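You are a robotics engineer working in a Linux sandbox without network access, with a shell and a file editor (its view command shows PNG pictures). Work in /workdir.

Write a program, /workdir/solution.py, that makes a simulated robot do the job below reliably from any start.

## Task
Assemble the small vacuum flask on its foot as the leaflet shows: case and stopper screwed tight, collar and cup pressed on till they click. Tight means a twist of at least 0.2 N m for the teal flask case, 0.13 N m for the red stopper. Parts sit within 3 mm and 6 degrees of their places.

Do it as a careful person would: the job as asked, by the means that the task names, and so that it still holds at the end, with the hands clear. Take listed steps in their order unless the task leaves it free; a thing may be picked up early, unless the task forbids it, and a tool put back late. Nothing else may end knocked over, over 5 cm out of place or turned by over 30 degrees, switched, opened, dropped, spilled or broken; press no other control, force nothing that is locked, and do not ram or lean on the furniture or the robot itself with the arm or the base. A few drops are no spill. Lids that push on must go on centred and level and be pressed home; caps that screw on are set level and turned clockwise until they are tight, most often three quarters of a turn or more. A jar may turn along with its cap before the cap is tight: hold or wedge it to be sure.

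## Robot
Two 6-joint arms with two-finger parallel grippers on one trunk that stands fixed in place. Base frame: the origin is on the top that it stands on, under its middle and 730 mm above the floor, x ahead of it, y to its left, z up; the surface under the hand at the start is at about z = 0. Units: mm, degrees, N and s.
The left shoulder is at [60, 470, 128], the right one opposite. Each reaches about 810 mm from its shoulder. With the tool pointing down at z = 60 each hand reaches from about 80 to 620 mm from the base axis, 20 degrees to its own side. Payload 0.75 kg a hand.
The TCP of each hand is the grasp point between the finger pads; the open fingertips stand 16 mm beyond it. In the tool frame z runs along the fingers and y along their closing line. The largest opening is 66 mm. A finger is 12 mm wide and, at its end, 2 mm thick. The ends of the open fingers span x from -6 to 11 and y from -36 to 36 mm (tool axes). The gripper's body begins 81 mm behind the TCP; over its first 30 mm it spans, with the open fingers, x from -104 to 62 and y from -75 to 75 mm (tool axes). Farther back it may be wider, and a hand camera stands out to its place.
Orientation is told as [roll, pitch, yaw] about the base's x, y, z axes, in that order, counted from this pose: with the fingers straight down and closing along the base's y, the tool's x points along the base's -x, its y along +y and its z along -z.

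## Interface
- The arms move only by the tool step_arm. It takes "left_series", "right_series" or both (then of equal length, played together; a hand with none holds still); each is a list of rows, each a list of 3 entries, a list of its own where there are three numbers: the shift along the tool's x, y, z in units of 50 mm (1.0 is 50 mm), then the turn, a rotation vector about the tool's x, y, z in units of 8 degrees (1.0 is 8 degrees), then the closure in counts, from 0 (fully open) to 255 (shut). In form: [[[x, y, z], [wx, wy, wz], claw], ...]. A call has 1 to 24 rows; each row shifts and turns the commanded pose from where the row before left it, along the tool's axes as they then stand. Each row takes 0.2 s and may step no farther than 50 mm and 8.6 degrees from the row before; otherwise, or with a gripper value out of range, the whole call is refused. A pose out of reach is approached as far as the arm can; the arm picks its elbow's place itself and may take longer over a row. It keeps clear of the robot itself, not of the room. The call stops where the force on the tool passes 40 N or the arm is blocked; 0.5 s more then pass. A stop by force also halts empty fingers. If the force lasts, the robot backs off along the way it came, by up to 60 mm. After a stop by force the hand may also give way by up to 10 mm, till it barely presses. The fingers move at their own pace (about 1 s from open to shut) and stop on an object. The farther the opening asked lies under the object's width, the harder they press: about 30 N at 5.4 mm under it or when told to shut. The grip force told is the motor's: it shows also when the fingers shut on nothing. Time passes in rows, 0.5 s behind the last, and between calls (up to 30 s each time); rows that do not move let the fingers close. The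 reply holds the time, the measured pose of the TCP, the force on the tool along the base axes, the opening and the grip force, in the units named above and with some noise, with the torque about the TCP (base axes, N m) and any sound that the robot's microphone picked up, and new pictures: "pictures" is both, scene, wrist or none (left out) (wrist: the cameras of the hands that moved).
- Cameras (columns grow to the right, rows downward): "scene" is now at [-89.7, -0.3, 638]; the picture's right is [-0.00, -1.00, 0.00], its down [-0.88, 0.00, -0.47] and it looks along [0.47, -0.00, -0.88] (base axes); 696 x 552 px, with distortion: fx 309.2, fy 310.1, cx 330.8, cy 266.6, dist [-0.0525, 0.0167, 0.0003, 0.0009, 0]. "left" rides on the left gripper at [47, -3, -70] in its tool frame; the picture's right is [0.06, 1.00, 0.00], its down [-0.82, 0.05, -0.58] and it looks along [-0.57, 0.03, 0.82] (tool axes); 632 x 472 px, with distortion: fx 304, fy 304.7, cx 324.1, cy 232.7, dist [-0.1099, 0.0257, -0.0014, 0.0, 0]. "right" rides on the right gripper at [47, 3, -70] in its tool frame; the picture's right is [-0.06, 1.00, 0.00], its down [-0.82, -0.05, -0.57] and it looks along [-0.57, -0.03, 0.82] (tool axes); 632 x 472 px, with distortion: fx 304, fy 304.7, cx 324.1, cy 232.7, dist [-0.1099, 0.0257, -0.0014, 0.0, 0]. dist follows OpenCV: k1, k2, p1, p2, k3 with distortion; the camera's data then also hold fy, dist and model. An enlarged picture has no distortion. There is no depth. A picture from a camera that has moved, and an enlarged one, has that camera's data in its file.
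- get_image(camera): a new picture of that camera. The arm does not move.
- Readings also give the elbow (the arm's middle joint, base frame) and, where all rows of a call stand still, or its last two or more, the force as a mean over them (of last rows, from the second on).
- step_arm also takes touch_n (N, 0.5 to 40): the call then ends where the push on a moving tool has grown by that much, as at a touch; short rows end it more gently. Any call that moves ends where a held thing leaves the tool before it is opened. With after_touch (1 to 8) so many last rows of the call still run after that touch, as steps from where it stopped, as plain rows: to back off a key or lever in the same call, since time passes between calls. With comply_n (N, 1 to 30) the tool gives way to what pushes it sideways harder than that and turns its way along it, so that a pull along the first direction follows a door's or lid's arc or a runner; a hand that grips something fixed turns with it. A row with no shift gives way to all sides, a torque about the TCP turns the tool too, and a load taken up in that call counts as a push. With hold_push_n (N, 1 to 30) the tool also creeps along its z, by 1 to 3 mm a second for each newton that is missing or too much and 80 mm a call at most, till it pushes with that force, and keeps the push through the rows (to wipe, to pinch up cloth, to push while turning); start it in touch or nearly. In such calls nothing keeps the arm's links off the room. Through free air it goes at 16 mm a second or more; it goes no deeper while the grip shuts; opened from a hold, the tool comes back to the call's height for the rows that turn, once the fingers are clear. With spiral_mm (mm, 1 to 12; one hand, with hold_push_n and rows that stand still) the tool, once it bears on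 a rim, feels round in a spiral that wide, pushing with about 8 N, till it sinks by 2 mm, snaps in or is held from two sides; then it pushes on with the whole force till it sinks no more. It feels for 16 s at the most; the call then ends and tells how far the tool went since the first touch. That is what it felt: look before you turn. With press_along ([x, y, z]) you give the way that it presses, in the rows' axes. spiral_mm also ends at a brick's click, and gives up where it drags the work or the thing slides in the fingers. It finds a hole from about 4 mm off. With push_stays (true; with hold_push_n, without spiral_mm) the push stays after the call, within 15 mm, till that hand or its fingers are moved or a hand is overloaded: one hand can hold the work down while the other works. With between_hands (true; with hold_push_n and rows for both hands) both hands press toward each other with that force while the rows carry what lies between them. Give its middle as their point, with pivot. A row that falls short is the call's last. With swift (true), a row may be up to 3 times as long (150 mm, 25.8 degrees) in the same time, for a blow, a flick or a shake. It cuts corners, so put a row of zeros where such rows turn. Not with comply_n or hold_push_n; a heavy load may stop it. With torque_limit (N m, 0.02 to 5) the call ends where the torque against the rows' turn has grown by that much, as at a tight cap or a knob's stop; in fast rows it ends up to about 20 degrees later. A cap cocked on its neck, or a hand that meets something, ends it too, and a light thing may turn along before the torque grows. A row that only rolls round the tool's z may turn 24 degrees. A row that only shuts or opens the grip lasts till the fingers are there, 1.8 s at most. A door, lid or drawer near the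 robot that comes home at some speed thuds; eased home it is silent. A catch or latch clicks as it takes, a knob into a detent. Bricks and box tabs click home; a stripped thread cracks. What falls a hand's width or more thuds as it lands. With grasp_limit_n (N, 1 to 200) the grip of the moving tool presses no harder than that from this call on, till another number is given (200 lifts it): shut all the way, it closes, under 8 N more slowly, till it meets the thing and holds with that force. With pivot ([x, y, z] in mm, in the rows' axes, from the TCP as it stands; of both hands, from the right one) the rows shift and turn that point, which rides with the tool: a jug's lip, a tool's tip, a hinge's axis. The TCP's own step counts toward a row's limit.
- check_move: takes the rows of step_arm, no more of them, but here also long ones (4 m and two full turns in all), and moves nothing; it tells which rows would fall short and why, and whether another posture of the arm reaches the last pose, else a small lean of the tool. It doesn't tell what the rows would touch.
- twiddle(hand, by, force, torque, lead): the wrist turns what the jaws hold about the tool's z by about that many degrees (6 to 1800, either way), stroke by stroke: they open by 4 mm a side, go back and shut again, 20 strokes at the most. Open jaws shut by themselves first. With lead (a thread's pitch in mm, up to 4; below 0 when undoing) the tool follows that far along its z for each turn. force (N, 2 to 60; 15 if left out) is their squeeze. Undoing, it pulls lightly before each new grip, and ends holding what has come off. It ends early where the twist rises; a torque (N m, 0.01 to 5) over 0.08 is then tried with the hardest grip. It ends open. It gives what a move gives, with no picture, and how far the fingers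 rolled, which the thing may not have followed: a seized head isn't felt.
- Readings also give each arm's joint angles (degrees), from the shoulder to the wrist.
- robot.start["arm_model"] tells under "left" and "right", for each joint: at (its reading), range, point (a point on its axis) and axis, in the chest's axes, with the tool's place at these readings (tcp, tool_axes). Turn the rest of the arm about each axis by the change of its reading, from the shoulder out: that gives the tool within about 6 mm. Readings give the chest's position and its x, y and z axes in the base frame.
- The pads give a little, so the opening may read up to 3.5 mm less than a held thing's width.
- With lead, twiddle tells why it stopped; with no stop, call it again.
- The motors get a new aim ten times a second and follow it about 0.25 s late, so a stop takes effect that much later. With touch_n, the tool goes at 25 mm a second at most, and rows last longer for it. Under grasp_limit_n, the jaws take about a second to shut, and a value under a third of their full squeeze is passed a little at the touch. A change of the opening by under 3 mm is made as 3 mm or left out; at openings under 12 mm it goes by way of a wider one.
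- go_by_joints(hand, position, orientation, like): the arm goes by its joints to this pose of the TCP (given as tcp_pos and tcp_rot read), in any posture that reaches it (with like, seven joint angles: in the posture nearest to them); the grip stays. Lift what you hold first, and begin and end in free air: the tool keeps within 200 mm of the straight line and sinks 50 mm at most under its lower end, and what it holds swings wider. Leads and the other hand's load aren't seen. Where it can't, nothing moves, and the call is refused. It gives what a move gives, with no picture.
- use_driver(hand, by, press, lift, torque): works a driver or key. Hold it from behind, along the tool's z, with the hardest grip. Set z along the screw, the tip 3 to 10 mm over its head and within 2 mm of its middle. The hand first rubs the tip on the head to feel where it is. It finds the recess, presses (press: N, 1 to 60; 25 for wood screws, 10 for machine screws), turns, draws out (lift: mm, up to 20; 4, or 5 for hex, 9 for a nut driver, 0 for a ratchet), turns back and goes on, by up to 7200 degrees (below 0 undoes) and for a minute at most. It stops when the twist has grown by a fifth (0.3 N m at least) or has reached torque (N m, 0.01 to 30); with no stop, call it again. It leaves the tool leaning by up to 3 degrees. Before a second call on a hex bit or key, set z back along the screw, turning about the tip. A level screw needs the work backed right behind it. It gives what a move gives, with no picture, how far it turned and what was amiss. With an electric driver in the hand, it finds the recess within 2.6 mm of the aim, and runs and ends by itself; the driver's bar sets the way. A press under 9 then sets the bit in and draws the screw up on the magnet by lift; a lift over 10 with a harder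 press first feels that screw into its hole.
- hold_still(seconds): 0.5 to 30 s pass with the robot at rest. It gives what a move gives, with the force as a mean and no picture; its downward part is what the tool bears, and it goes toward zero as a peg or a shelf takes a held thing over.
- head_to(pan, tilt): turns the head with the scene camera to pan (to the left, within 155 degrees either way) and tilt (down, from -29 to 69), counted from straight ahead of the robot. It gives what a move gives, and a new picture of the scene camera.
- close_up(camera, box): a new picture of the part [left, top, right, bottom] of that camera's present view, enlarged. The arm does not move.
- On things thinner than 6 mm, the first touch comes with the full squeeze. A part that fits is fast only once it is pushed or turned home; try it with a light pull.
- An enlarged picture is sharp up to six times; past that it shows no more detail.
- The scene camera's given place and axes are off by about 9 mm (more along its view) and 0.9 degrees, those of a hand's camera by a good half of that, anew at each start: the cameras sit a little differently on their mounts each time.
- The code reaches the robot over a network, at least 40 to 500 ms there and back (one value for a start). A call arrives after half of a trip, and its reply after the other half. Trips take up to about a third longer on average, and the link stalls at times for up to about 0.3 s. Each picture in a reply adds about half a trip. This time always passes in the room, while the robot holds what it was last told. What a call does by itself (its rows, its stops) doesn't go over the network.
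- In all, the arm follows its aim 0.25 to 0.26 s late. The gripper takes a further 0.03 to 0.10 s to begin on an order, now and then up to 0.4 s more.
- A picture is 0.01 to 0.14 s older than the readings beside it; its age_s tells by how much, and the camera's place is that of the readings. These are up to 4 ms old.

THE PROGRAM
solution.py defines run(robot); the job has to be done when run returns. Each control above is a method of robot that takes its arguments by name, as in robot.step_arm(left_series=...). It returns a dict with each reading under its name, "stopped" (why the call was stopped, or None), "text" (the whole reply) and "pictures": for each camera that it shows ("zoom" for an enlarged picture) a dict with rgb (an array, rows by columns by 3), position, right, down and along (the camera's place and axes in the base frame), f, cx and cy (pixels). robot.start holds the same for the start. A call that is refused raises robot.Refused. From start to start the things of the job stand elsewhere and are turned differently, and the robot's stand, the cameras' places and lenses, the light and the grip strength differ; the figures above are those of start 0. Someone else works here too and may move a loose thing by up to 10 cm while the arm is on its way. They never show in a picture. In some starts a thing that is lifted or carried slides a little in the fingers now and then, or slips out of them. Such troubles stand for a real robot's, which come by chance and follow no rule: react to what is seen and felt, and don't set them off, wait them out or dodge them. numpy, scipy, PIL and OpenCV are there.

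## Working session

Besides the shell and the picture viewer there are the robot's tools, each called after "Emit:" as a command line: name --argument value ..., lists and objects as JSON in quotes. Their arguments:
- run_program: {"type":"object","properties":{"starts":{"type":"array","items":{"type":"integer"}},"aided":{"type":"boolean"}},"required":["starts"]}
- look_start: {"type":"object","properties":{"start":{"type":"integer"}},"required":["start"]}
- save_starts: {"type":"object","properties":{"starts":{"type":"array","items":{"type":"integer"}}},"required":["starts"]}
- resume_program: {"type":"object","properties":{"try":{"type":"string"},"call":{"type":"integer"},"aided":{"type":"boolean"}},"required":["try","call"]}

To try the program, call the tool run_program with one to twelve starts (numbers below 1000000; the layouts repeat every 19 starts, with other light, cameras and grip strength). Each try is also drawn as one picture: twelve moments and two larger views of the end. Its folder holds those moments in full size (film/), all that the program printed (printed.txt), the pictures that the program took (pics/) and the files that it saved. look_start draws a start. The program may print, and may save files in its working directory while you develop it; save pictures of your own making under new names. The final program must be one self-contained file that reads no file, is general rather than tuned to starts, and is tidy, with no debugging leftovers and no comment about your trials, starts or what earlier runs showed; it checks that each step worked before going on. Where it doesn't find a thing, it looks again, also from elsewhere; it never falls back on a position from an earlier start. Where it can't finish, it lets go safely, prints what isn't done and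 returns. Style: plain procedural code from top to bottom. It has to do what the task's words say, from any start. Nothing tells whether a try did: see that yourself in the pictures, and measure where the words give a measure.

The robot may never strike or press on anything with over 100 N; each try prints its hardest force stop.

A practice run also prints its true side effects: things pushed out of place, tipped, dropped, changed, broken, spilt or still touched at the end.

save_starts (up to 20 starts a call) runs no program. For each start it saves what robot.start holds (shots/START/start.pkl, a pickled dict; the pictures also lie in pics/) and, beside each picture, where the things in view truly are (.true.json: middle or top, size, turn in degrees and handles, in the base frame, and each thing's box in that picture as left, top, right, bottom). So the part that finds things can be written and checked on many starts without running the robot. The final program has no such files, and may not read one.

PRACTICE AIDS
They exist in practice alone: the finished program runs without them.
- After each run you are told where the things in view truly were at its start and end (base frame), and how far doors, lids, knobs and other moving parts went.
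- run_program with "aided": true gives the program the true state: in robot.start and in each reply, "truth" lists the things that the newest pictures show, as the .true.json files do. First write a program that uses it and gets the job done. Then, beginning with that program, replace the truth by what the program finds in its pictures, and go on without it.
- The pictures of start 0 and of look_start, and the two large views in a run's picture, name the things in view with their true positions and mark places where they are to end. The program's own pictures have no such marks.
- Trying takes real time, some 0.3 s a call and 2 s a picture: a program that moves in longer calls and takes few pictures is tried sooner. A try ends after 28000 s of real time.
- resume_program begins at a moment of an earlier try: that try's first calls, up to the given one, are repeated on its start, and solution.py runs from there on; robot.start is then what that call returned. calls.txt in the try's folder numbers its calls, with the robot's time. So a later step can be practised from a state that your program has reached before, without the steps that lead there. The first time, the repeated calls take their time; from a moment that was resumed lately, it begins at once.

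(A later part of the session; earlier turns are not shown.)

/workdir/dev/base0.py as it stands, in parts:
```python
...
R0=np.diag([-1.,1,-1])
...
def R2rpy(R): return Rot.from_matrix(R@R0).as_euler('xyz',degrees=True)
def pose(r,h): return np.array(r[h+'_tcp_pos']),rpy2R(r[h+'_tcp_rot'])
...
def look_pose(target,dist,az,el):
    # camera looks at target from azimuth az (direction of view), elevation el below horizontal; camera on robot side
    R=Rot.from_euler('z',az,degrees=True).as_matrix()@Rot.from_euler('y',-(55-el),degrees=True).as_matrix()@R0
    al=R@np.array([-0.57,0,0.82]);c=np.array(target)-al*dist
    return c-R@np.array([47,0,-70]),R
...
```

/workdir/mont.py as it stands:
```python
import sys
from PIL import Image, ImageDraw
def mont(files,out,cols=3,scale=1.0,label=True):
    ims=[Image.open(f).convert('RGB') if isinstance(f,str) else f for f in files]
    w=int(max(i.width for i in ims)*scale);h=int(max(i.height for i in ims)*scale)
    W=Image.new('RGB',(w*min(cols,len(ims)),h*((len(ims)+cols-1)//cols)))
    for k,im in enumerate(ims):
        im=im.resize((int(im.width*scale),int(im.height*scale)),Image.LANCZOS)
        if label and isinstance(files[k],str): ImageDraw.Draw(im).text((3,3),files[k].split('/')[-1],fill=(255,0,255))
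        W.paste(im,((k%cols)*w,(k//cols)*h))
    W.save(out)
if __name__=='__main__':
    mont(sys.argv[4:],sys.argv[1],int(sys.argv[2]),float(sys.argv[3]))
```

View /tmp/a.png

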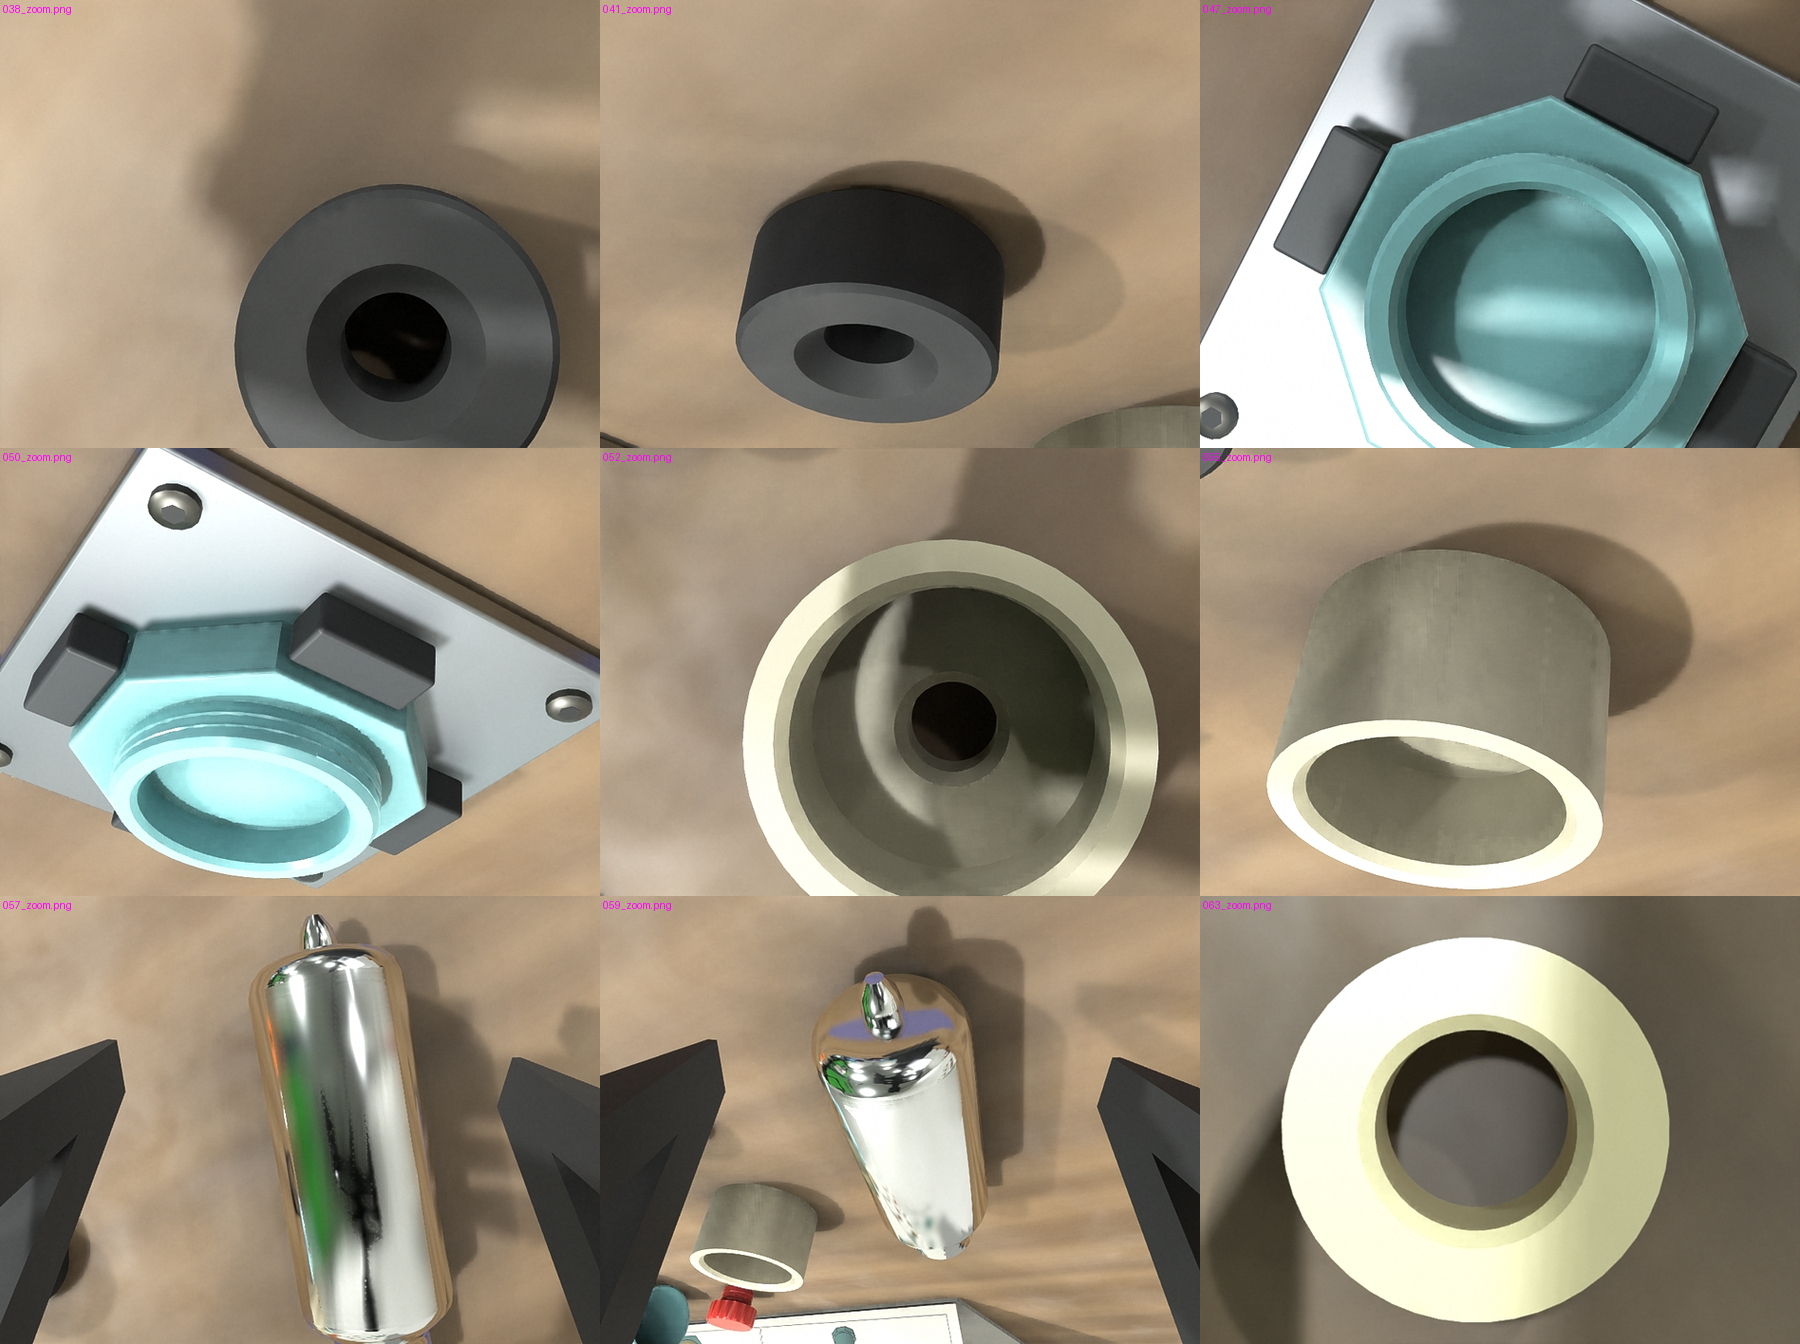

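View /tmp/b.png

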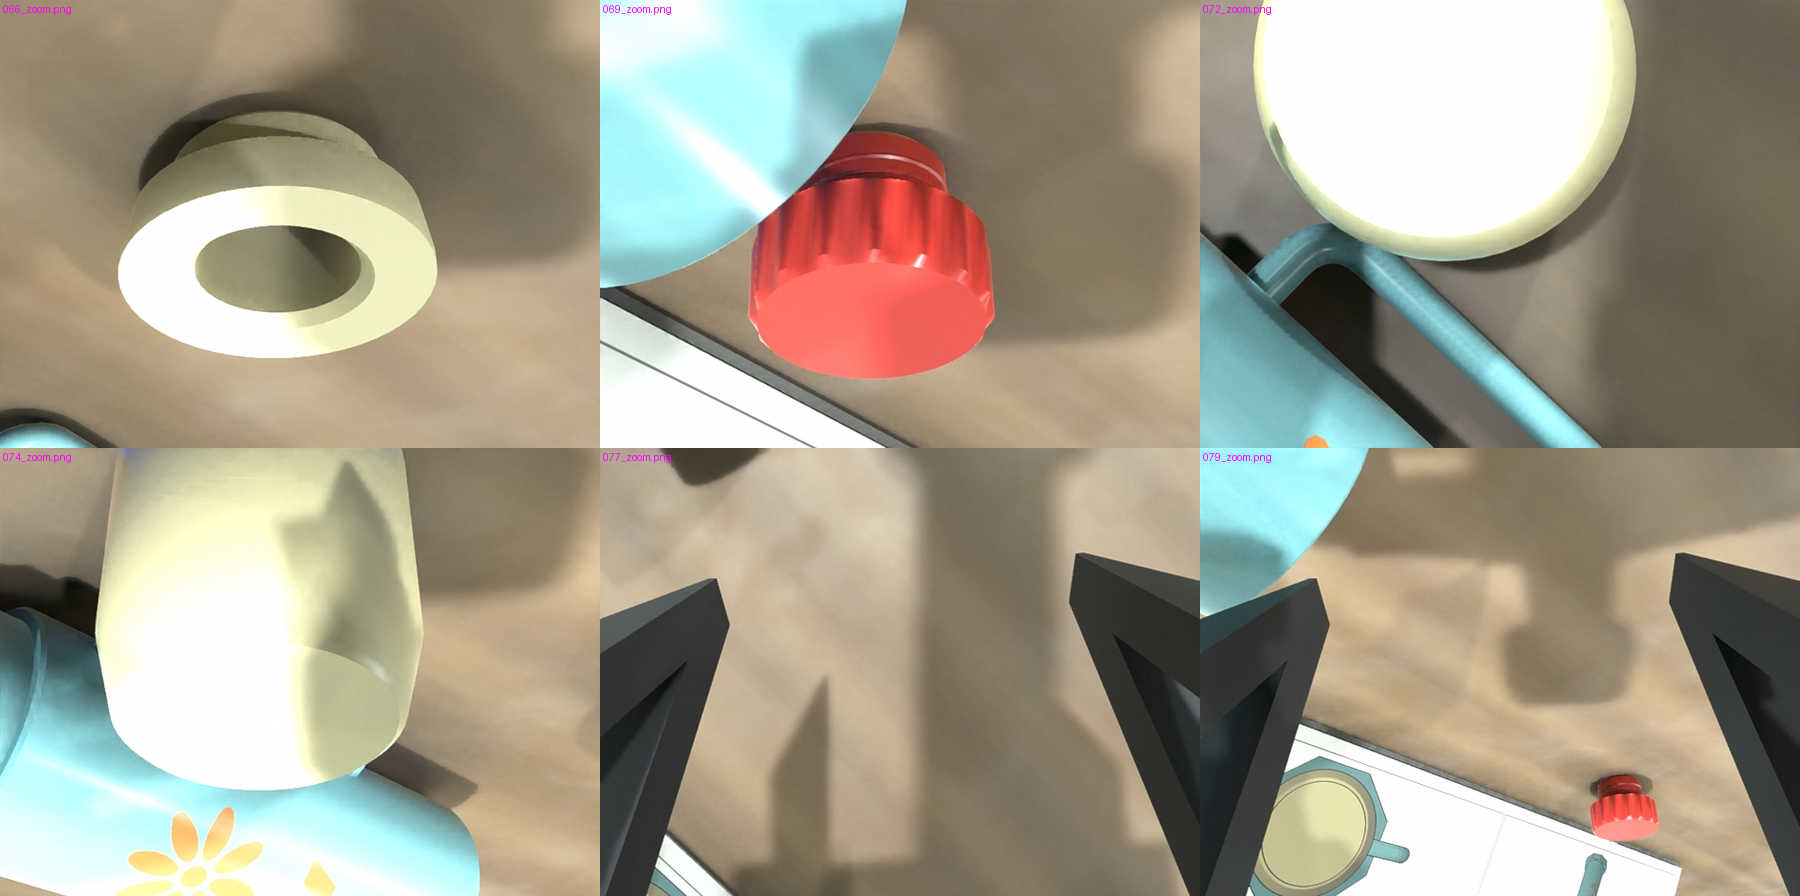

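View /workdir/runs/004_start0/film.png

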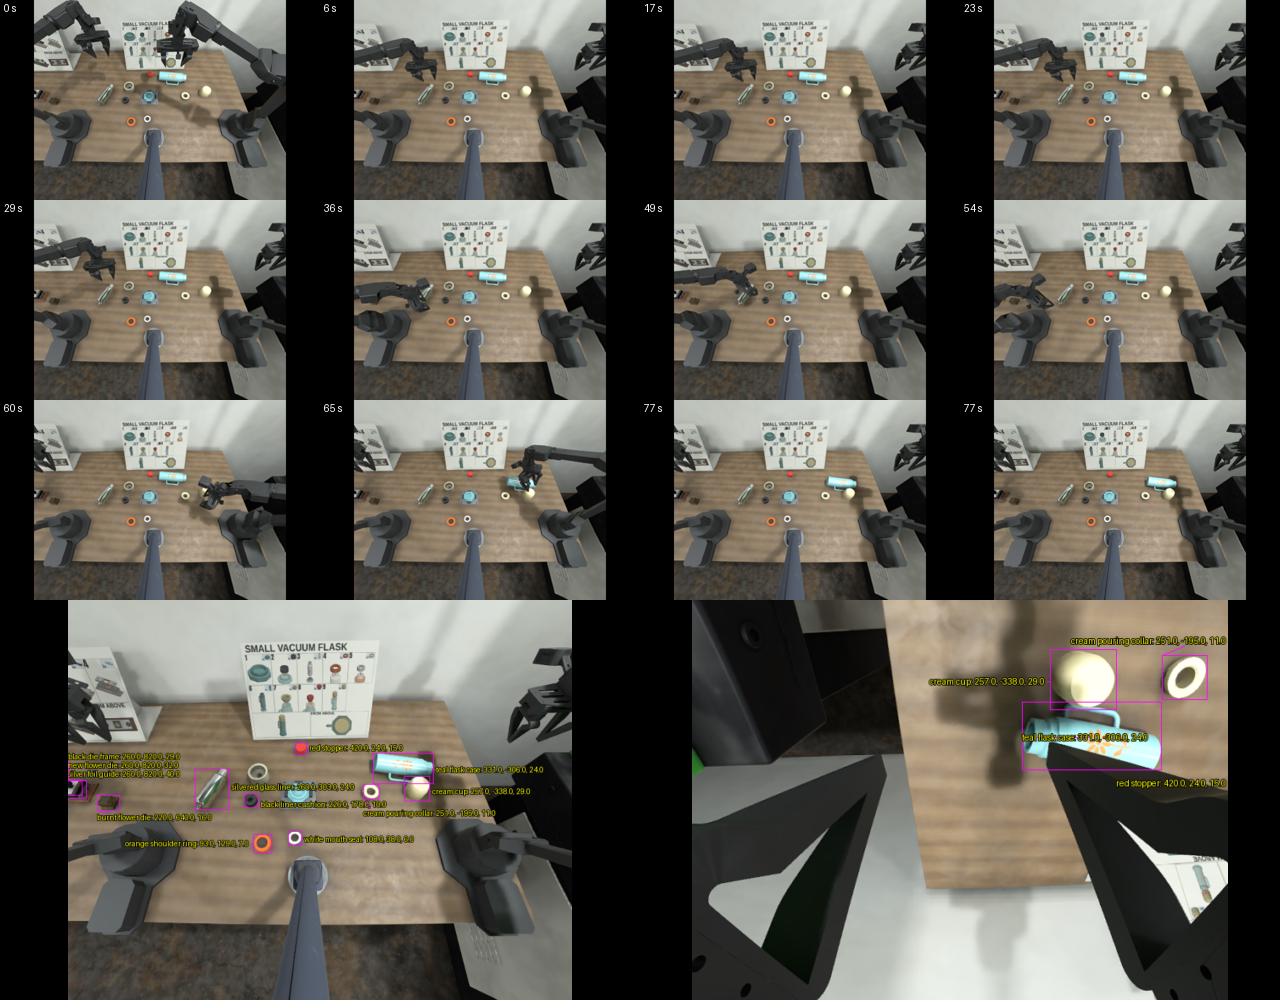

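```bash
cd /workdir; cat > dev/kin.py <<'EOF'
SHOULDER={'left':np.array([60.,470,128]),'right':np.array([60.,-470,128])}
MIRROR={'left':-1,'right':1}
LO=np.array([-175,-104,2,-175,-105,-175.]);HI=np.array([175,70,178,175,126,175.])
def turn(axis,deg): return Rot.from_euler(axis,deg,degrees=True).as_matrix()
TOOL=np.array([[0,0,1.],[0,1,0],[-1,0,0]])
def fk(h,q):
    m=MIRROR[h]
    A=turn('z',m*q[0])@turn('y',q[1])
    e=SHOULDER[h]+A@[59.55,0,300]
    B=A@turn('y',q[2]-90)
    w=e+B@[300,0,0]
    C=B@turn('x',m*q[3])@turn('y',q[4])@turn('x',m*q[5])
    return w+C@[199.8,0,0],C@TOOL
def ik(h,p,R):
    m=MIRROR[h];w=p-199.8*R[:,2]-SHOULDER[h]
    q0=np.degrees(np.arctan2(w[1],w[0]));d=np.linalg.norm(w);L=np.hypot(59.55,300)
    if d>=L+300: return []
    el=np.degrees(np.arctan2(w[2],np.hypot(w[0],w[1])))
    a=np.degrees(np.arccos((L*L+d*d-300**2)/(2*L*d)));b=np.degrees(np.arccos((L*L+300**2-d*d)/(2*L*300)))
    off=np.degrees(np.arctan2(59.55,300))
    q1=90-el-a-off;q2=180-b+off
    M=(turn('z',q0)@turn('y',q1+q2-90)).T@R@TOOL.T
    out=[]
    for s in (1,-1):
        q4=s*np.degrees(np.arccos(np.clip(M[0,0],-1,1)))
        q3=np.degrees(np.arctan2(s*M[1,0],-s*M[2,0]));q5=np.degrees(np.arctan2(s*M[0,1],s*M[0,2]))
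        q=np.array([m*q0,q1,q2,m*q3,q4,m*q5])
        if (q>=LO).all() and (q<=HI).all(): out.append(q)
    return out
def joints(r,h): return np.delete(np.array(r[h+'_joint angles']),2)
EOF
cat dev/base0.py dev/kin.py > /tmp/t.py; cat >> /tmp/t.py <<'EOF'
import re
for i in range(0,19,3):
    s=pickle.load(open(f'shots/{i}/start.pkl','rb'))
    for h in ('left','right'):
        p,R=fk(h,joints(s,h));print(p-s[h+'_tcp_pos'],R2rpy(R)-s[h+'_tcp_rot'],ik(h,*pose(s,h))[0]-joints(s,h))
        c=s['pictures'][h];p,R=pose(s,h);print('   cam',R.T@(c['position']-p),R.T@c['along'],R.T@c['right'],c['f'],c['cx'],c['cy'],c['dist'],c['rgb'].shape)
    c=s['pictures']['scene'];print('scene',c['position'],c['f'],c['cx'],c['cy'],c['dist'],c['rgb'].shape)
h='left'
for l in open('runs/004_start0/printed.txt'):
    m=re.findall(r'\[([^\]]*)\]',l)
    if len(m)==5 and l[0] in 'cfsl':
        a=[np.array(eval(x)) for x in m]
        if l.startswith('collar'):h='right'
        q=np.delete(a[4],2);p,R=fk(h,q);print(p-a[0],R2rpy(R)-a[1])
EOF
python3 /tmp/t.py; grep -o '"burnt[^}]*}' shots/*/pics/*.true.json | cut -c1-130 | head -5
```

```text
[ 0.33 -0.27 -0.15] [-0.    0.04 -0.1 ] [ 0.   -0.1   0.1  -0.02 -0.03  0.11]
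   cam [ 47.03  -3.24 -69.13] [-0.57  0.03  0.82] [ 0.06  1.   -0.  ] 304.0 324.1 232.7 [-0.11  0.03 -0.    0.    0.  ] (472, 632, 3)
[-0.18  0.47  0.04] [-0.01  0.05  0.1 ] [-0.03 -0.11  0.17 -0.04 -0.09  0.05]
   cam [ 47.37   3.57 -70.19] [-0.57 -0.03  0.82] [-0.06  1.    0.  ] 304.0 324.1 232.7 [-0.11  0.03 -0.    0.    0.  ] (472, 632, 3)
scene [-89.7  -0.3 638. ] 309.2 330.8 266.6 [-0.05  0.02  0.    0.    0.  ] (552, 696, 3)
[0.45 0.28 0.6 ] [-0.03 -0.02  0.  ] [ 0.08 -0.01  0.13 -0.01 -0.09  0.07]
   cam [ 47.18  -2.68 -69.5 ] [-0.57  0.04  0.82] [ 0.06  1.   -0.  ] 304.0 324.1 232.7 [-0.11  0.03 -0.    0.    0.  ] (472, 632, 3)
[ 0.05  0.03 -0.17] [-0.04  0.04 -0.  ] [ 0.01 -0.05  0.04 -0.01 -0.05  0.  ]
   cam [ 47.08   3.25 -70.1 ] [-0.57 -0.03  0.82] [-0.06  1.   -0.  ] 304.0 324.1 232.7 [-0.11  0.03 -0.    0.    0.  ] (472, 632, 3)
scene [-91.9  -3.1 636.1] 353.3 330.8 266.6 [-0.05  0.02  0.    0.    0.  ] (552, 696, 3)
[ 0.43 -0.26 -0.29] [0.03 0.09 0.  ] [ 0.05 -0.17  0.2  -0.06 -0.11  0.03]
   cam [ 46.99  -2.77 -69.51] [-0.57  0.04  0.82] [ 0.06  1.   -0.  ] 304.0 324.1 232.7 [-0.11  0.03 -0.    0.    0.  ] (472, 632, 3)
[ 0.22  0.04 -0.3 ] [-0.06  0.    0.  ] [-0.01 -0.06  0.02  0.04  0.01 -0.01]
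   cam [ 47.09   2.49 -70.09] [-0.58 -0.03  0.82] [-0.06  1.    0.  ] 304.0 324.1 232.7 [-0.11  0.03 -0.    0.    0.  ] (472, 632, 3)
scene [-85.8   5.1 641.8] 321.7 330.8 266.6 [-0.05  0.02  0.    0.    0.  ] (552, 696, 3)
[-0.09 -0.04  0.17] [ 0.04  0.01 -0.1 ] [-0.02 -0.07  0.16  0.01 -0.13  0.09]
   cam [ 47.1   -2.56 -69.03] [-0.57  0.04  0.82] [ 0.06  1.   -0.  ] 304.0 324.1 232.7 [-0.11  0.03 -0.    0.    0.  ] (472, 632, 3)
[-0.29  0.13  0.22] [ 0.06  0.01 -0.03] [-0.02  0.03  0.02 -0.06 -0.02 -0.07]
   cam [ 47.2    2.52 -70.1 ] [-0.57 -0.03  0.82] [-0.06  1.   -0.  ] 304.0 324.1 232.7 [-0.11  0.03 -0.    0.    0.  ] (472, 632, 3)
scene [-92.   -5.4 636.2] 284.1 330.8 266.6 [-0.05  0.02  0.    0.    0.  ] (552, 696, 3)
[-0.23  0.16  0.06] [ 0.01  0.12 -0.1 ] [ 0.03 -0.01  0.02 -0.08 -0.1   0.11]
   cam [ 47.48  -2.86 -69.1 ] [-0.57  0.03  0.82] [ 0.06  1.   -0.  ] 304.0 324.1 232.7 [-0.11  0.03 -0.    0.    0.  ] (472, 632, 3)
[ 0.33 -0.19  0.03] [ 0.03  0.01 -0.  ] [ 0.06  0.01 -0.01 -0.03  0.02  0.05]
   cam [ 47.89   2.87 -69.4 ] [-0.57 -0.03  0.82] [-0.06  1.    0.  ] 304.0 324.1 232.7 [-0.11  0.03 -0.    0.    0.  ] (472, 632, 3)
scene [-90.3   4.6 637.6] 298.9 330.8 266.6 [-0.05  0.02  0.    0.    0.  ] (552, 696, 3)
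[0.27 0.24 0.14] [0.04 0.04 0.  ] [ 0.05 -0.04  0.08 -0.01 -0.1   0.05]
   cam [ 47.48  -2.9  -69.2 ] [-0.57  0.03  0.82] [ 0.06  1.   -0.  ] 304.0 324.1 232.7 [-0.11  0.03 -0.    0.    0.  ] (472, 632, 3)
[ 0.15  0.03 -0.11] [0.01 0.05 0.01] [ 0.03 -0.05  0.05 -0.05 -0.03  0.04]
   cam [ 46.8    3.53 -70.24] [-0.57 -0.03  0.82] [-0.06  1.   -0.  ] 304.0 324.1 232.7 [-0.11  0.03 -0.    0.    0.  ] (472, 632, 3)
scene [-86.3  -4.  641.2] 326.1 330.8 266.6 [-0.05  0.02  0.    0.    0.  ] (552, 696, 3)
[-0.14  0.39  0.02] [ 0.03 -0.   -0.1 ] [ 0.01  0.06 -0.08  0.03  0.    0.11]
   cam [ 47.63  -2.6  -69.33] [-0.58  0.03  0.82] [0.06 1.   0.  ] 304.0 324.1 232.7 [-0.11  0.03 -0.    0.    0.  ] (472, 632, 3)
[-0.03 -0.21 -0.03] [ 0.04  0.03 -0.  ] [ 0.04  0.04 -0.06 -0.05  0.02  0.04]
   cam [ 46.81   2.59 -69.92] [-0.57 -0.04  0.82] [-0.06  1.    0.  ] 304.0 324.1 232.7 [-0.11  0.03 -0.    0.    0.  ] (472, 632, 3)
scene [-85.9  -0.9 641.5] 301.1 330.8 266.6 [-0.05  0.02  0.    0.    0.  ] (552, 696, 3)
[-0.07 -0.15  0.05] [-0.05  0.   -0.09]
[-0.34 -0.02  0.05] [ 0.01  0.1  -0.05]
[ 0.15  0.18 -0.33] [-0.06  0.1  -0.02]
[-0.26 -0.04  0.02] [ 0.02 -0.   -0.07]
[-0.41  0.23  0.08] [ 0.05  0.1  -0.09]
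[ 0.11 -0.15  0.22] [-0.02  0.   -0.04]
[ 0.2   0.05 -0.17] [ 0. -0.  0.]
[ 0.25 -0.17  0.41] [-0.05 -0.    0.06]
[ 0.05 -0.    0.11] [ 0.04 -0.    0.07]
[ 0.29  0.05 -0.21] [-0.07  0.1   0.07]
[ 0.22 -0.51 -0.56] [-0.03  0.1   0.01]
[0.04 0.44 0.13] [0.06 0.   0.11]
[ 0.11 -0.06 -0.36] [-0.04  0.    0.12]
[-0.12  0.01 -0.52] [0.08 0.1  0.04]
[-0.46 -0.21 -0.43] [0.02 0.1  0.05]
shots/2/pics/000_left.true.json:"burnt flower die", "centre": [170.0, 640.0, 16.0], "size": [42.0, 42.0, 32.0], "yaw": -90.0, "til
shots/2/pics/000_right.true.json:"burnt flower die", "centre": [170.0, 640.0, 16.0], "size": [42.0, 42.0, 32.0], "yaw": -90.0, "ti
shots/2/pics/000_scene.true.json:"burnt flower die", "centre": [170.0, 640.0, 16.0], "size": [42.0, 42.0, 32.0], "yaw": -90.0, "ti
```

```bash
cd /workdir; cat dev/base0.py dev/kin.py > solution.py; cat >> solution.py <<'EOF'
def run(robot):
    s=robot.start
    T={t['name'].split()[-1]:t for t in s['truth']}
    log=[]
    def go(h,p,R):
        q=ik(h,p,R)
        if not q: return None
        try: return robot.go_by_joints(hand=h,position=list(p),orientation=list(R2rpy(R)),like=list(np.insert(q[0],2,0)))
        except robot.Refused as e: print('refused',e)
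    park={'left':np.array([250,480,280.]),'right':np.array([250,-480,280.])}
    for h in park: go(h,park[h],R0)
    c=robot.check_move(left_series=[[[0,0,0],[0,0,0],0],[[-10,0,0],[0,0,0],0]]);print(c)
    for h in park:
        for n,t in T.items():
            P=np.array(t['centre'])
            if n in('leaflet','die') or (P[1]>0)!=(h=='left'): continue
            d=P[:2]-SHOULDER[h][:2];az=np.degrees(np.arctan2(d[1],d[0]))
            big=n in('liner','case')
            for el,dist in ((80,200),(55,200),(30,260)):
                if big: dist+=60
                p,R=look_pose(P,dist,az,el)
                r=go(h,p,R)
                if r is None: continue
                k=140 if big else 110 if n=='foot' else 75
                cx,cy=324+(10 if h=='left' else -10),243
                z=robot.close_up(camera=h,box=[cx-k,cy-k*.75,cx+k,cy+k*.75])
                log.append((n,h,el,{k:v for k,v in r.items() if k not in('truth',)},z['pictures']['zoom'],t))
            go(h,p+[0,0,120],R)
        go(h,park[h],R0)
    pickle.dump(log,open('log.pkl','wb'))
EOF
```

```text
(no output)
```

Emit:
run_program --starts '[3,15]' --aided true

```text
start 3: the program ran to its end; ended at 69 s after 61 calls; force stops 0; side effects: pressed on moulder with the arm or base; picture: runs/005_start3/film.png
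truly, at the start (base frame, mm): black liner cushion middle [441.0, 0.0, 10.0], turned 153.0 degrees; silvered glass liner middle [157.0, 26.0, 24.0], turned 130.0 degrees; orange shoulder ring middle [323.0, 281.0, 7.0], turned -17.0 degrees; white mouth seal middle [294.0, 174.0, 6.0], turned -106.0 degrees; teal flask case middle [326.0, -213.0, 24.0], turned -159.0 degrees; cream pouring collar middle [200.0, 219.0, 11.0], turned 97.0 degrees; red stopper middle [448.0, -101.0, 15.0], turned -56.0 degrees; cream cup middle [174.0, -213.0, 29.0], turned 31.0 degrees; flask foot middle [300.0, 30.0, 16.0], turned -90.0 degrees; flask leaflet middle [595.0, -4.0, 133.0], turned -90.0 degrees
truly, at the end (base frame, mm): black liner cushion middle [441.0, 0.0, 10.0], turned 153.0 degrees; silvered glass liner middle [111.0, -23.0, 24.0], turned 131.0 degrees; orange shoulder ring middle [323.0, 281.0, 7.0], turned -17.0 degrees; white mouth seal middle [294.0, 174.0, 6.0], turned -106.0 degrees; teal flask case middle [326.0, -213.0, 24.0], turned -159.0 degrees; cream pouring collar middle [200.0, 219.0, 11.0], turned 97.0 degrees; red stopper middle [448.0, -101.0, 15.0], turned -56.0 degrees; cream cup middle [174.0, -213.0, 29.0], turned 31.0 degrees; burnt flower die middle [270.0, 640.0, 16.0], turned -90.0 degrees; black die frame middle [310.0, 820.0, 29.0], turned -90.0 degrees
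{'stopped': None, 'text': 'left hand would fall short: row 2 (row 2: joint 5 at its end (1 is at the shoulder); short by 196.0 mm and 0.0 degrees; no clear posture reaches the last pose from here)', 'left hand would fall short': 'row 2 (row 2: joint 5 at its end (1 is at the shoulder); short by 196.0 mm and 0.0 degrees; no clear posture reaches the last pose from here)', 'truth': [{'name': 'black liner cushion', 'centre': [441.0, 0.0, 10.0], 'size': [40.0, 40.0, 19.0], 'yaw': 153.0, 'tilt': 0, 'foot_top_z': [0.0, 19.0]}, {'name': 'silvered glass liner', 'centre': [157.0, 26.0, 24.0], 'size': [47.0, 47.0, 151.0], 'yaw': 130.0, 'tilt': 90, 'foot_top_z': [0.0, 47.0]}, {'name': 'orange shoulder ring', 'centre': [323.0, 281.0, 7.0], 'size': [51.0, 51.0, 13.0], 'yaw': -17.0, 'tilt': 0, 'foot_top_z': [0.0, 13.0]}, {'name': 'white mouth seal', 'centre': [294.0, 174.0, 6.0], 'size': [38.0, 38.0, 11.0], 'yaw': -106.0, 'tilt': 0, 'foot_top_z': [0.0, 11.0]}, {'name': 'teal flask case', 'centre': [326.0, -213.0, 24.0], 'size': [82.0, 59.0, 176.0], 'yaw': -159.0, 'tilt': 90, 'foot_top_z': [-22.0, 70.0]}, {'name': 'cream pouring collar', 'centre': [200.0, 219.0, 11.0], 'size': [49.0, 48.0, 21.0], 'yaw': 97.0, 'tilt': 0, 'foot_top_z': [0.0, 21.0]}, {'name': 'red stopper', 'centre': [448.0, -101.0, 15.0], 'size': [38.0, 38.0, 29.0], 'yaw': -56.0, 'tilt': 0, 'foot_top_z': [0.0, 29.0]}, {'name': 'cream cup', 'centre': [174.0, -213.0, 29.0], 'size': [59.0, 59.0, 58.0], 'yaw': 31.0, 'tilt': 0, 'foot_top_z': [0.0, 58.0]}, {'name': 'burnt flower die', 'centre': [270.0, 640.0, 16.0], 'size': [42.0, 42.0, 32.0], 'yaw': -90.0, 'tilt': 0, 'foot_top_z': [0.0, 32.0]}, {'name': 'black die frame', 'centre': [310.0, 820.0, 29.0], 'size': [164.0, 58.0, 10.0], 'yaw': -90.0, 'tilt': 0, 'foot_top_z': [24.0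, 34.0]}], 'pictures': {}}
refused it found no way there; nothing moved
refused it found no way there; nothing moved
refused it found no way there; nothing moved
refused it found no way there; nothing moved

start 15: the program ran to its end; ended at 59 s after 63 calls; force stops 0; side effects: none; picture: runs/005_start15/film.png
truly, at the start (base frame, mm): black liner cushion middle [342.0, 315.0, 10.0], turned 42.0 degrees; silvered glass liner middle [159.0, -27.0, 24.0], turned -139.0 degrees; orange shoulder ring middle [475.0, 181.0, 7.0], turned 105.0 degrees; white mouth seal middle [435.0, 32.0, 6.0], turned 125.0 degrees; teal flask case middle [413.0, -186.0, 24.0], turned 28.0 degrees; cream pouring collar middle [297.0, -305.0, 11.0], turned -61.0 degrees; red stopper middle [195.0, -139.0, 15.0], turned -94.0 degrees; cream cup middle [292.0, -164.0, 29.0], turned 118.0 degrees; flask foot middle [300.0, 30.0, 16.0], turned -90.0 degrees; flask leaflet middle [620.0, 46.0, 133.0], turned -90.0 degrees
truly, at the end (base frame, mm): black liner cushion middle [342.0, 315.0, 10.0], turned 42.0 degrees; silvered glass liner middle [159.0, -27.0, 24.0], turned -139.0 degrees; orange shoulder ring middle [475.0, 181.0, 7.0], turned 105.0 degrees; white mouth seal middle [435.0, 32.0, 6.0], turned 125.0 degrees; teal flask case middle [413.0, -186.0, 24.0], turned 28.0 degrees; cream pouring collar middle [297.0, -305.0, 11.0], turned -61.0 degrees; red stopper middle [195.0, -139.0, 15.0], turned -94.0 degrees; cream cup middle [292.0, -164.0, 29.0], turned 118.0 degrees; burnt flower die middle [270.0, 640.0, 16.0], turned -90.0 degrees; silver foil guide middle [310.0, 820.0, 40.0], turned -90.0 degrees; black die frame middle [310.0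, 820.0, 29.0], turned -90.0 degrees
{'stopped': None, 'text': 'left hand would fall short: row 2 (row 2: joint 5 at its end (1 is at the shoulder); short by 196.0 mm and 0.0 degrees; no clear posture reaches the last pose from here)', 'left hand would fall short': 'row 2 (row 2: joint 5 at its end (1 is at the shoulder); short by 196.0 mm and 0.0 degrees; no clear posture reaches the last pose from here)', 'truth': [{'name': 'black liner cushion', 'centre': [342.0, 315.0, 10.0], 'size': [40.0, 40.0, 19.0], 'yaw': 42.0, 'tilt': 0, 'foot_top_z': [0.0, 19.0]}, {'name': 'silvered glass liner', 'centre': [159.0, -27.0, 24.0], 'size': [47.0, 47.0, 151.0], 'yaw': -139.0, 'tilt': 90, 'foot_top_z': [0.0, 47.0]}, {'name': 'orange shoulder ring', 'centre': [475.0, 181.0, 7.0], 'size': [51.0, 51.0, 13.0], 'yaw': 105.0, 'tilt': 0, 'foot_top_z': [0.0, 13.0]}, {'name': 'white mouth seal', 'centre': [435.0, 32.0, 6.0], 'size': [38.0, 38.0, 11.0], 'yaw': 125.0, 'tilt': 0, 'foot_top_z': [0.0, 11.0]}, {'name': 'teal flask case', 'centre': [413.0, -186.0, 24.0], 'size': [82.0, 59.0, 176.0], 'yaw': 28.0, 'tilt': 90, 'foot_top_z': [-22.0, 70.0]}, {'name': 'cream pouring collar', 'centre': [297.0, -305.0, 11.0], 'size': [49.0, 48.0, 21.0], 'yaw': -61.0, 'tilt': 0, 'foot_top_z': [0.0, 21.0]}, {'name': 'red stopper', 'centre': [195.0, -139.0, 15.0], 'size': [38.0, 38.0, 29.0], 'yaw': -94.0, 'tilt': 0, 'foot_top_z': [0.0, 29.0]}, {'name': 'cream cup', 'centre': [292.0, -164.0, 29.0], 'size': [59.0, 59.0, 58.0], 'yaw': 118.0, 'tilt': 0, 'foot_top_z': [0.0, 58.0]}, {'name': 'burnt flower die', 'centre': [270.0, 640.0, 16.0], 'size': [42.0, 42.0, 32.0], 'yaw': -90.0, 'tilt': 0, 'foot_top_z': [0.0, 32.0]}, {'name': 'silver foil guide', 'centre': [310.0, 820.0, 40.0], 'size': [156.0, 52.0, 12.0], 'yaw':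 -90.0, 'tilt': 0, 'foot_top_z': [34.0, 46.0]}, {'name': 'black die frame', 'centre': [310.0, 820.0, 29.0], 'size': [164.0, 58.0, 10.0], 'yaw': -90.0, 'tilt': 0, 'foot_top_z': [24.0, 34.0]}], 'pictures': {}}
refused it found no way there; nothing moved
refused it found no way there; nothing moved
refused it found no way there; nothing moved
refused it found no way there; nothing moved
```

View /workdir/runs/005_start3/film.png

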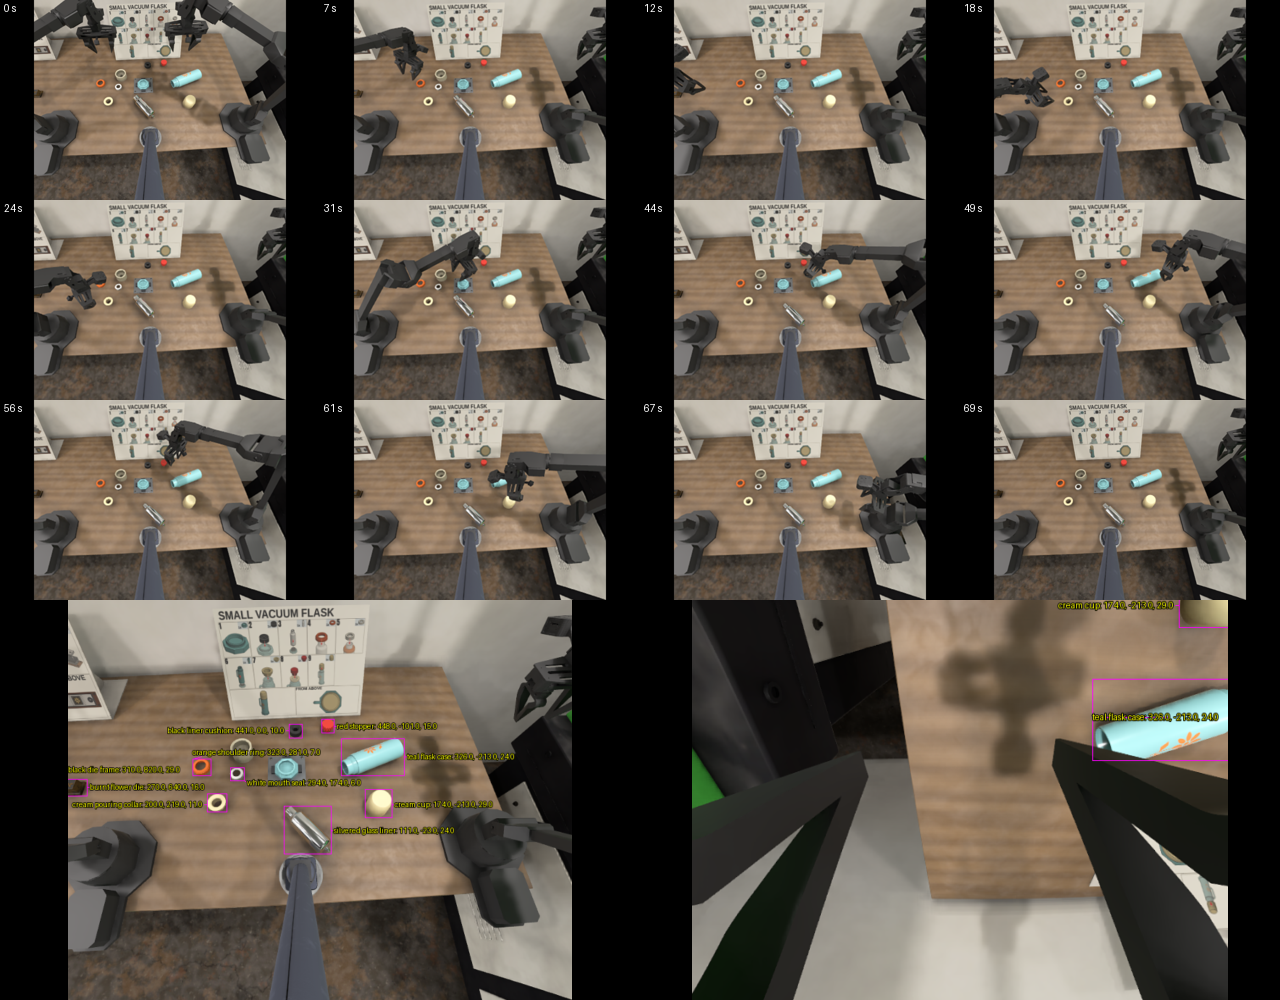

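```bash
cd /workdir; ls runs/005_start3; python3 -c "
import pickle,numpy as np
for d in ('005_start3','005_start15'):
  for i,(n,h,el,r,z,t) in enumerate(pickle.load(open(f'runs/{d}/log.pkl','rb'))):
    print(i,n,h,el,r['time_s'],r[h+'_joint angles'],r[h+'_elbow'],r['stopped'])
"
```

```text
calls.txt
film
film.png
log.pkl
pics
printed.txt
solution.py
0 ring left 80 6.5 [35.4, 9.6, 0.0, 103.1, -0.1, 93.3, -0.4] [149.3, 407.0, 413.9] None
1 ring left 55 8.4 [35.7, -11.6, 0.0, 129.3, -0.1, 64.3, -0.1] [57.9, 471.0, 433.9] None
2 ring left 30 10.4 [35.6, -51.6, 0.0, 158.3, 0.1, 49.2, -0.3] [-100.9, 585.0, 360.9] None
3 seal left 80 14.6 [51.5, 19.4, 0.0, 89.3, 0.0, 97.0, 0.0] [157.0, 348.0, 391.0] None
4 seal left 55 16.5 [51.6, -1.7, 0.0, 119.3, -0.1, 64.5, 0.1] [92.1, 429.9, 429.9] None
5 seal left 30 18.4 [51.7, -34.9, 0.0, 151.8, 0.0, 39.8, 0.2] [-15.9, 566.0, 407.8] None
6 collar left 80 22.1 [60.7, 2.8, 0.0, 111.1, 0.1, 91.2, -0.1] [95.9, 405.0, 425.0] None
7 collar left 55 23.9 [60.9, -19.6, 0.0, 135.3, -0.1, 66.1, 0.1] [38.2, 509.0, 431.0] None
8 collar left 30 26.0 [60.9, -64.6, 0.0, 160.5, -0.1, 60.1, 0.2] [-59.0, 685.0, 309.8] None
9 foot left 80 30.8 [61.3, 49.5, 0.0, 35.5, 0.0, 120.7, -0.1] [187.8, 236.1, 277.0] None
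10 foot left 55 33.2 [61.4, 19.9, 0.0, 89.1, 0.0, 73.5, 0.1] [136.0, 330.9, 390.0] None
11 foot left 30 35.3 [61.5, -8.7, 0.0, 130.2, -0.4, 35.3, 0.4] [66.9, 458.0, 434.1] None
12 cushion right 55 41.5 [50.9, 40.2, 0.0, 54.0, 0.0, 87.2, -0.2] [211.0, -284.0, 318.9] None
13 cushion right 30 43.9 [51.0, 10.4, 0.0, 109.0, -0.1, 38.0, 0.1] [130.8, -381.9, 412.0] None
14 case right 80 47.5 [44.3, 13.0, 0.0, 83.6, -0.1, 108.9, 0.0] [150.1, -382.1, 406.9] None
15 case right 55 49.5 [44.0, -14.1, 0.0, 118.1, 0.0, 77.8, -0.2] [48.9, -481.1, 433.0] None
16 case right 30 51.6 [43.7, -55.9, 0.0, 150.3, 0.3, 61.5, -0.6] [-95.0, -618.0, 346.1] None
17 stopper right 55 55.8 [43.7, 24.2, 0.0, 80.2, 0.0, 76.8, 0.0] [188.1, -348.0, 377.0] None
18 stopper right 30 57.9 [43.5, -2.4, 0.0, 123.6, 0.0, 35.9, 0.0] [94.0, -438.1, 430.0] None
19 cup right 80 61.3 [65.9, 0.6, 0.0, 109.6, 0.0, 94.2, -0.1] [85.8, -412.9, 427.1] None
20 cup right 55 63.0 [66.1, -22.7, 0.0, 134.0, 0.0, 70.1, 0.2] [35.1, -526.1, 427.9] None
21 cup right 30 65.1 [65.6, -49.4, 0.0, 150.3, -0.8, 66.7, 0.0] [-18.0, -642.0, 369.0] stopped (right hand): the arm was blocked (upper arm on something outside); the commanded pose is now the measured one
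0 cushion left 80 5.3 [28.5, 9.0, 0.0, 103.2, 0.1, 93.6, -0.2] [152.9, 420.1, 415.0] None
1 cushion left 55 6.7 [28.7, -12.6, 0.0, 129.6, 0.1, 64.7, 0.0] [52.9, 473.9, 433.7] None
2 cushion left 30 8.3 [28.4, -52.4, 0.0, 157.9, 0.4, 50.5, -0.8] [-117.1, 566.0, 357.9] None
3 ring left 80 12.4 [34.6, 51.1, 0.0, 34.2, 0.0, 120.3, 0.0] [283.1, 315.9, 270.0] None
4 ring left 55 14.3 [34.7, 21.6, 0.0, 88.5, 0.0, 72.8, 0.0] [195.9, 375.1, 384.9] None
5 ring left 30 16.0 [34.7, -6.7, 0.0, 130.1, -0.2, 33.6, 0.0] [80.0, 456.0, 433.1] None
6 seal left 55 19.0 [49.3, 33.0, 0.0, 67.3, 0.0, 80.4, -0.1] [199.2, 308.0, 347.0] None
7 seal left 30 20.8 [49.4, 5.9, 0.0, 115.9, 0.2, 35.5, -0.4] [119.1, 401.0, 420.1] None
8 foot left 80 24.1 [61.2, 49.7, 0.0, 35.3, 0.0, 120.9, 0.0] [189.1, 236.1, 276.9] None
9 foot left 55 26.1 [61.3, 20.0, 0.0, 89.0, 0.1, 73.8, 0.0] [135.9, 330.9, 390.0] None
10 foot left 30 27.7 [61.4, -8.4, 0.0, 129.8, 0.1, 35.8, 0.1] [66.8, 456.9, 433.8] None
11 case right 80 33.2 [38.7, 31.6, 0.0, 54.9, 0.0, 119.4, -0.2] [221.9, -340.0, 352.0] None
12 case right 55 35.0 [38.7, 1.7, 0.0, 101.6, 0.1, 78.8, -0.1] [113.8, -426.9, 425.9] None
13 case right 30 36.6 [38.7, -33.6, 0.0, 141.0, 0.1, 49.2, -0.1] [-31.1, -543.0, 411.0] None
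14 collar right 80 39.4 [34.9, 3.1, 0.0, 110.9, -0.1, 91.3, -0.1] [122.0, -426.8, 424.0] None
15 collar right 55 40.8 [34.9, -19.4, 0.0, 135.0, -0.1, 65.9, -0.1] [24.0, -494.9, 430.9] None
16 collar right 30 42.5 [34.9, -64.4, 0.0, 160.4, 0.0, 59.7, 0.0] [-140.9, -610.0, 311.1] None
17 stopper right 80 46.1 [67.6, 15.1, 0.0, 93.8, 0.0, 96.7, -0.2] [112.1, -343.9, 401.7] None
18 stopper right 55 47.5 [67.9, -6.3, 0.0, 122.2, -0.1, 65.9, 0.1] [70.1, -445.9, 432.9] None
19 stopper right 30 49.0 [68.1, -41.7, 0.0, 152.9, -0.4, 45.1, 0.6] [2.0, -614.1, 392.0] None
20 cup right 80 52.5 [53.0, 19.3, 0.0, 84.8, -0.1, 101.4, 0.1] [154.1, -346.2, 391.0] None
21 cup right 55 53.9 [52.9, -2.2, 0.0, 114.9, 0.0, 69.5, -0.1] [89.2, -431.9, 430.0] None
22 cup right 30 55.4 [52.6, -36.0, 0.0, 147.5, 0.3, 44.8, -0.6] [-17.9, -571.7, 405.9] None
```

```bash
cd /workdir; python3 -c "
import pickle,numpy as np
from PIL import Image
from mont import mont
L=pickle.load(open('runs/005_start3/log.pkl','rb'));M=pickle.load(open('runs/005_start15/log.pkl','rb'))
mont([Image.fromarray(x[4]['rgb'][::-1,::-1]) for x in L[:6]+L[14:17]],'/tmp/a.png',3,1)
"
```

```text
(no output)
```

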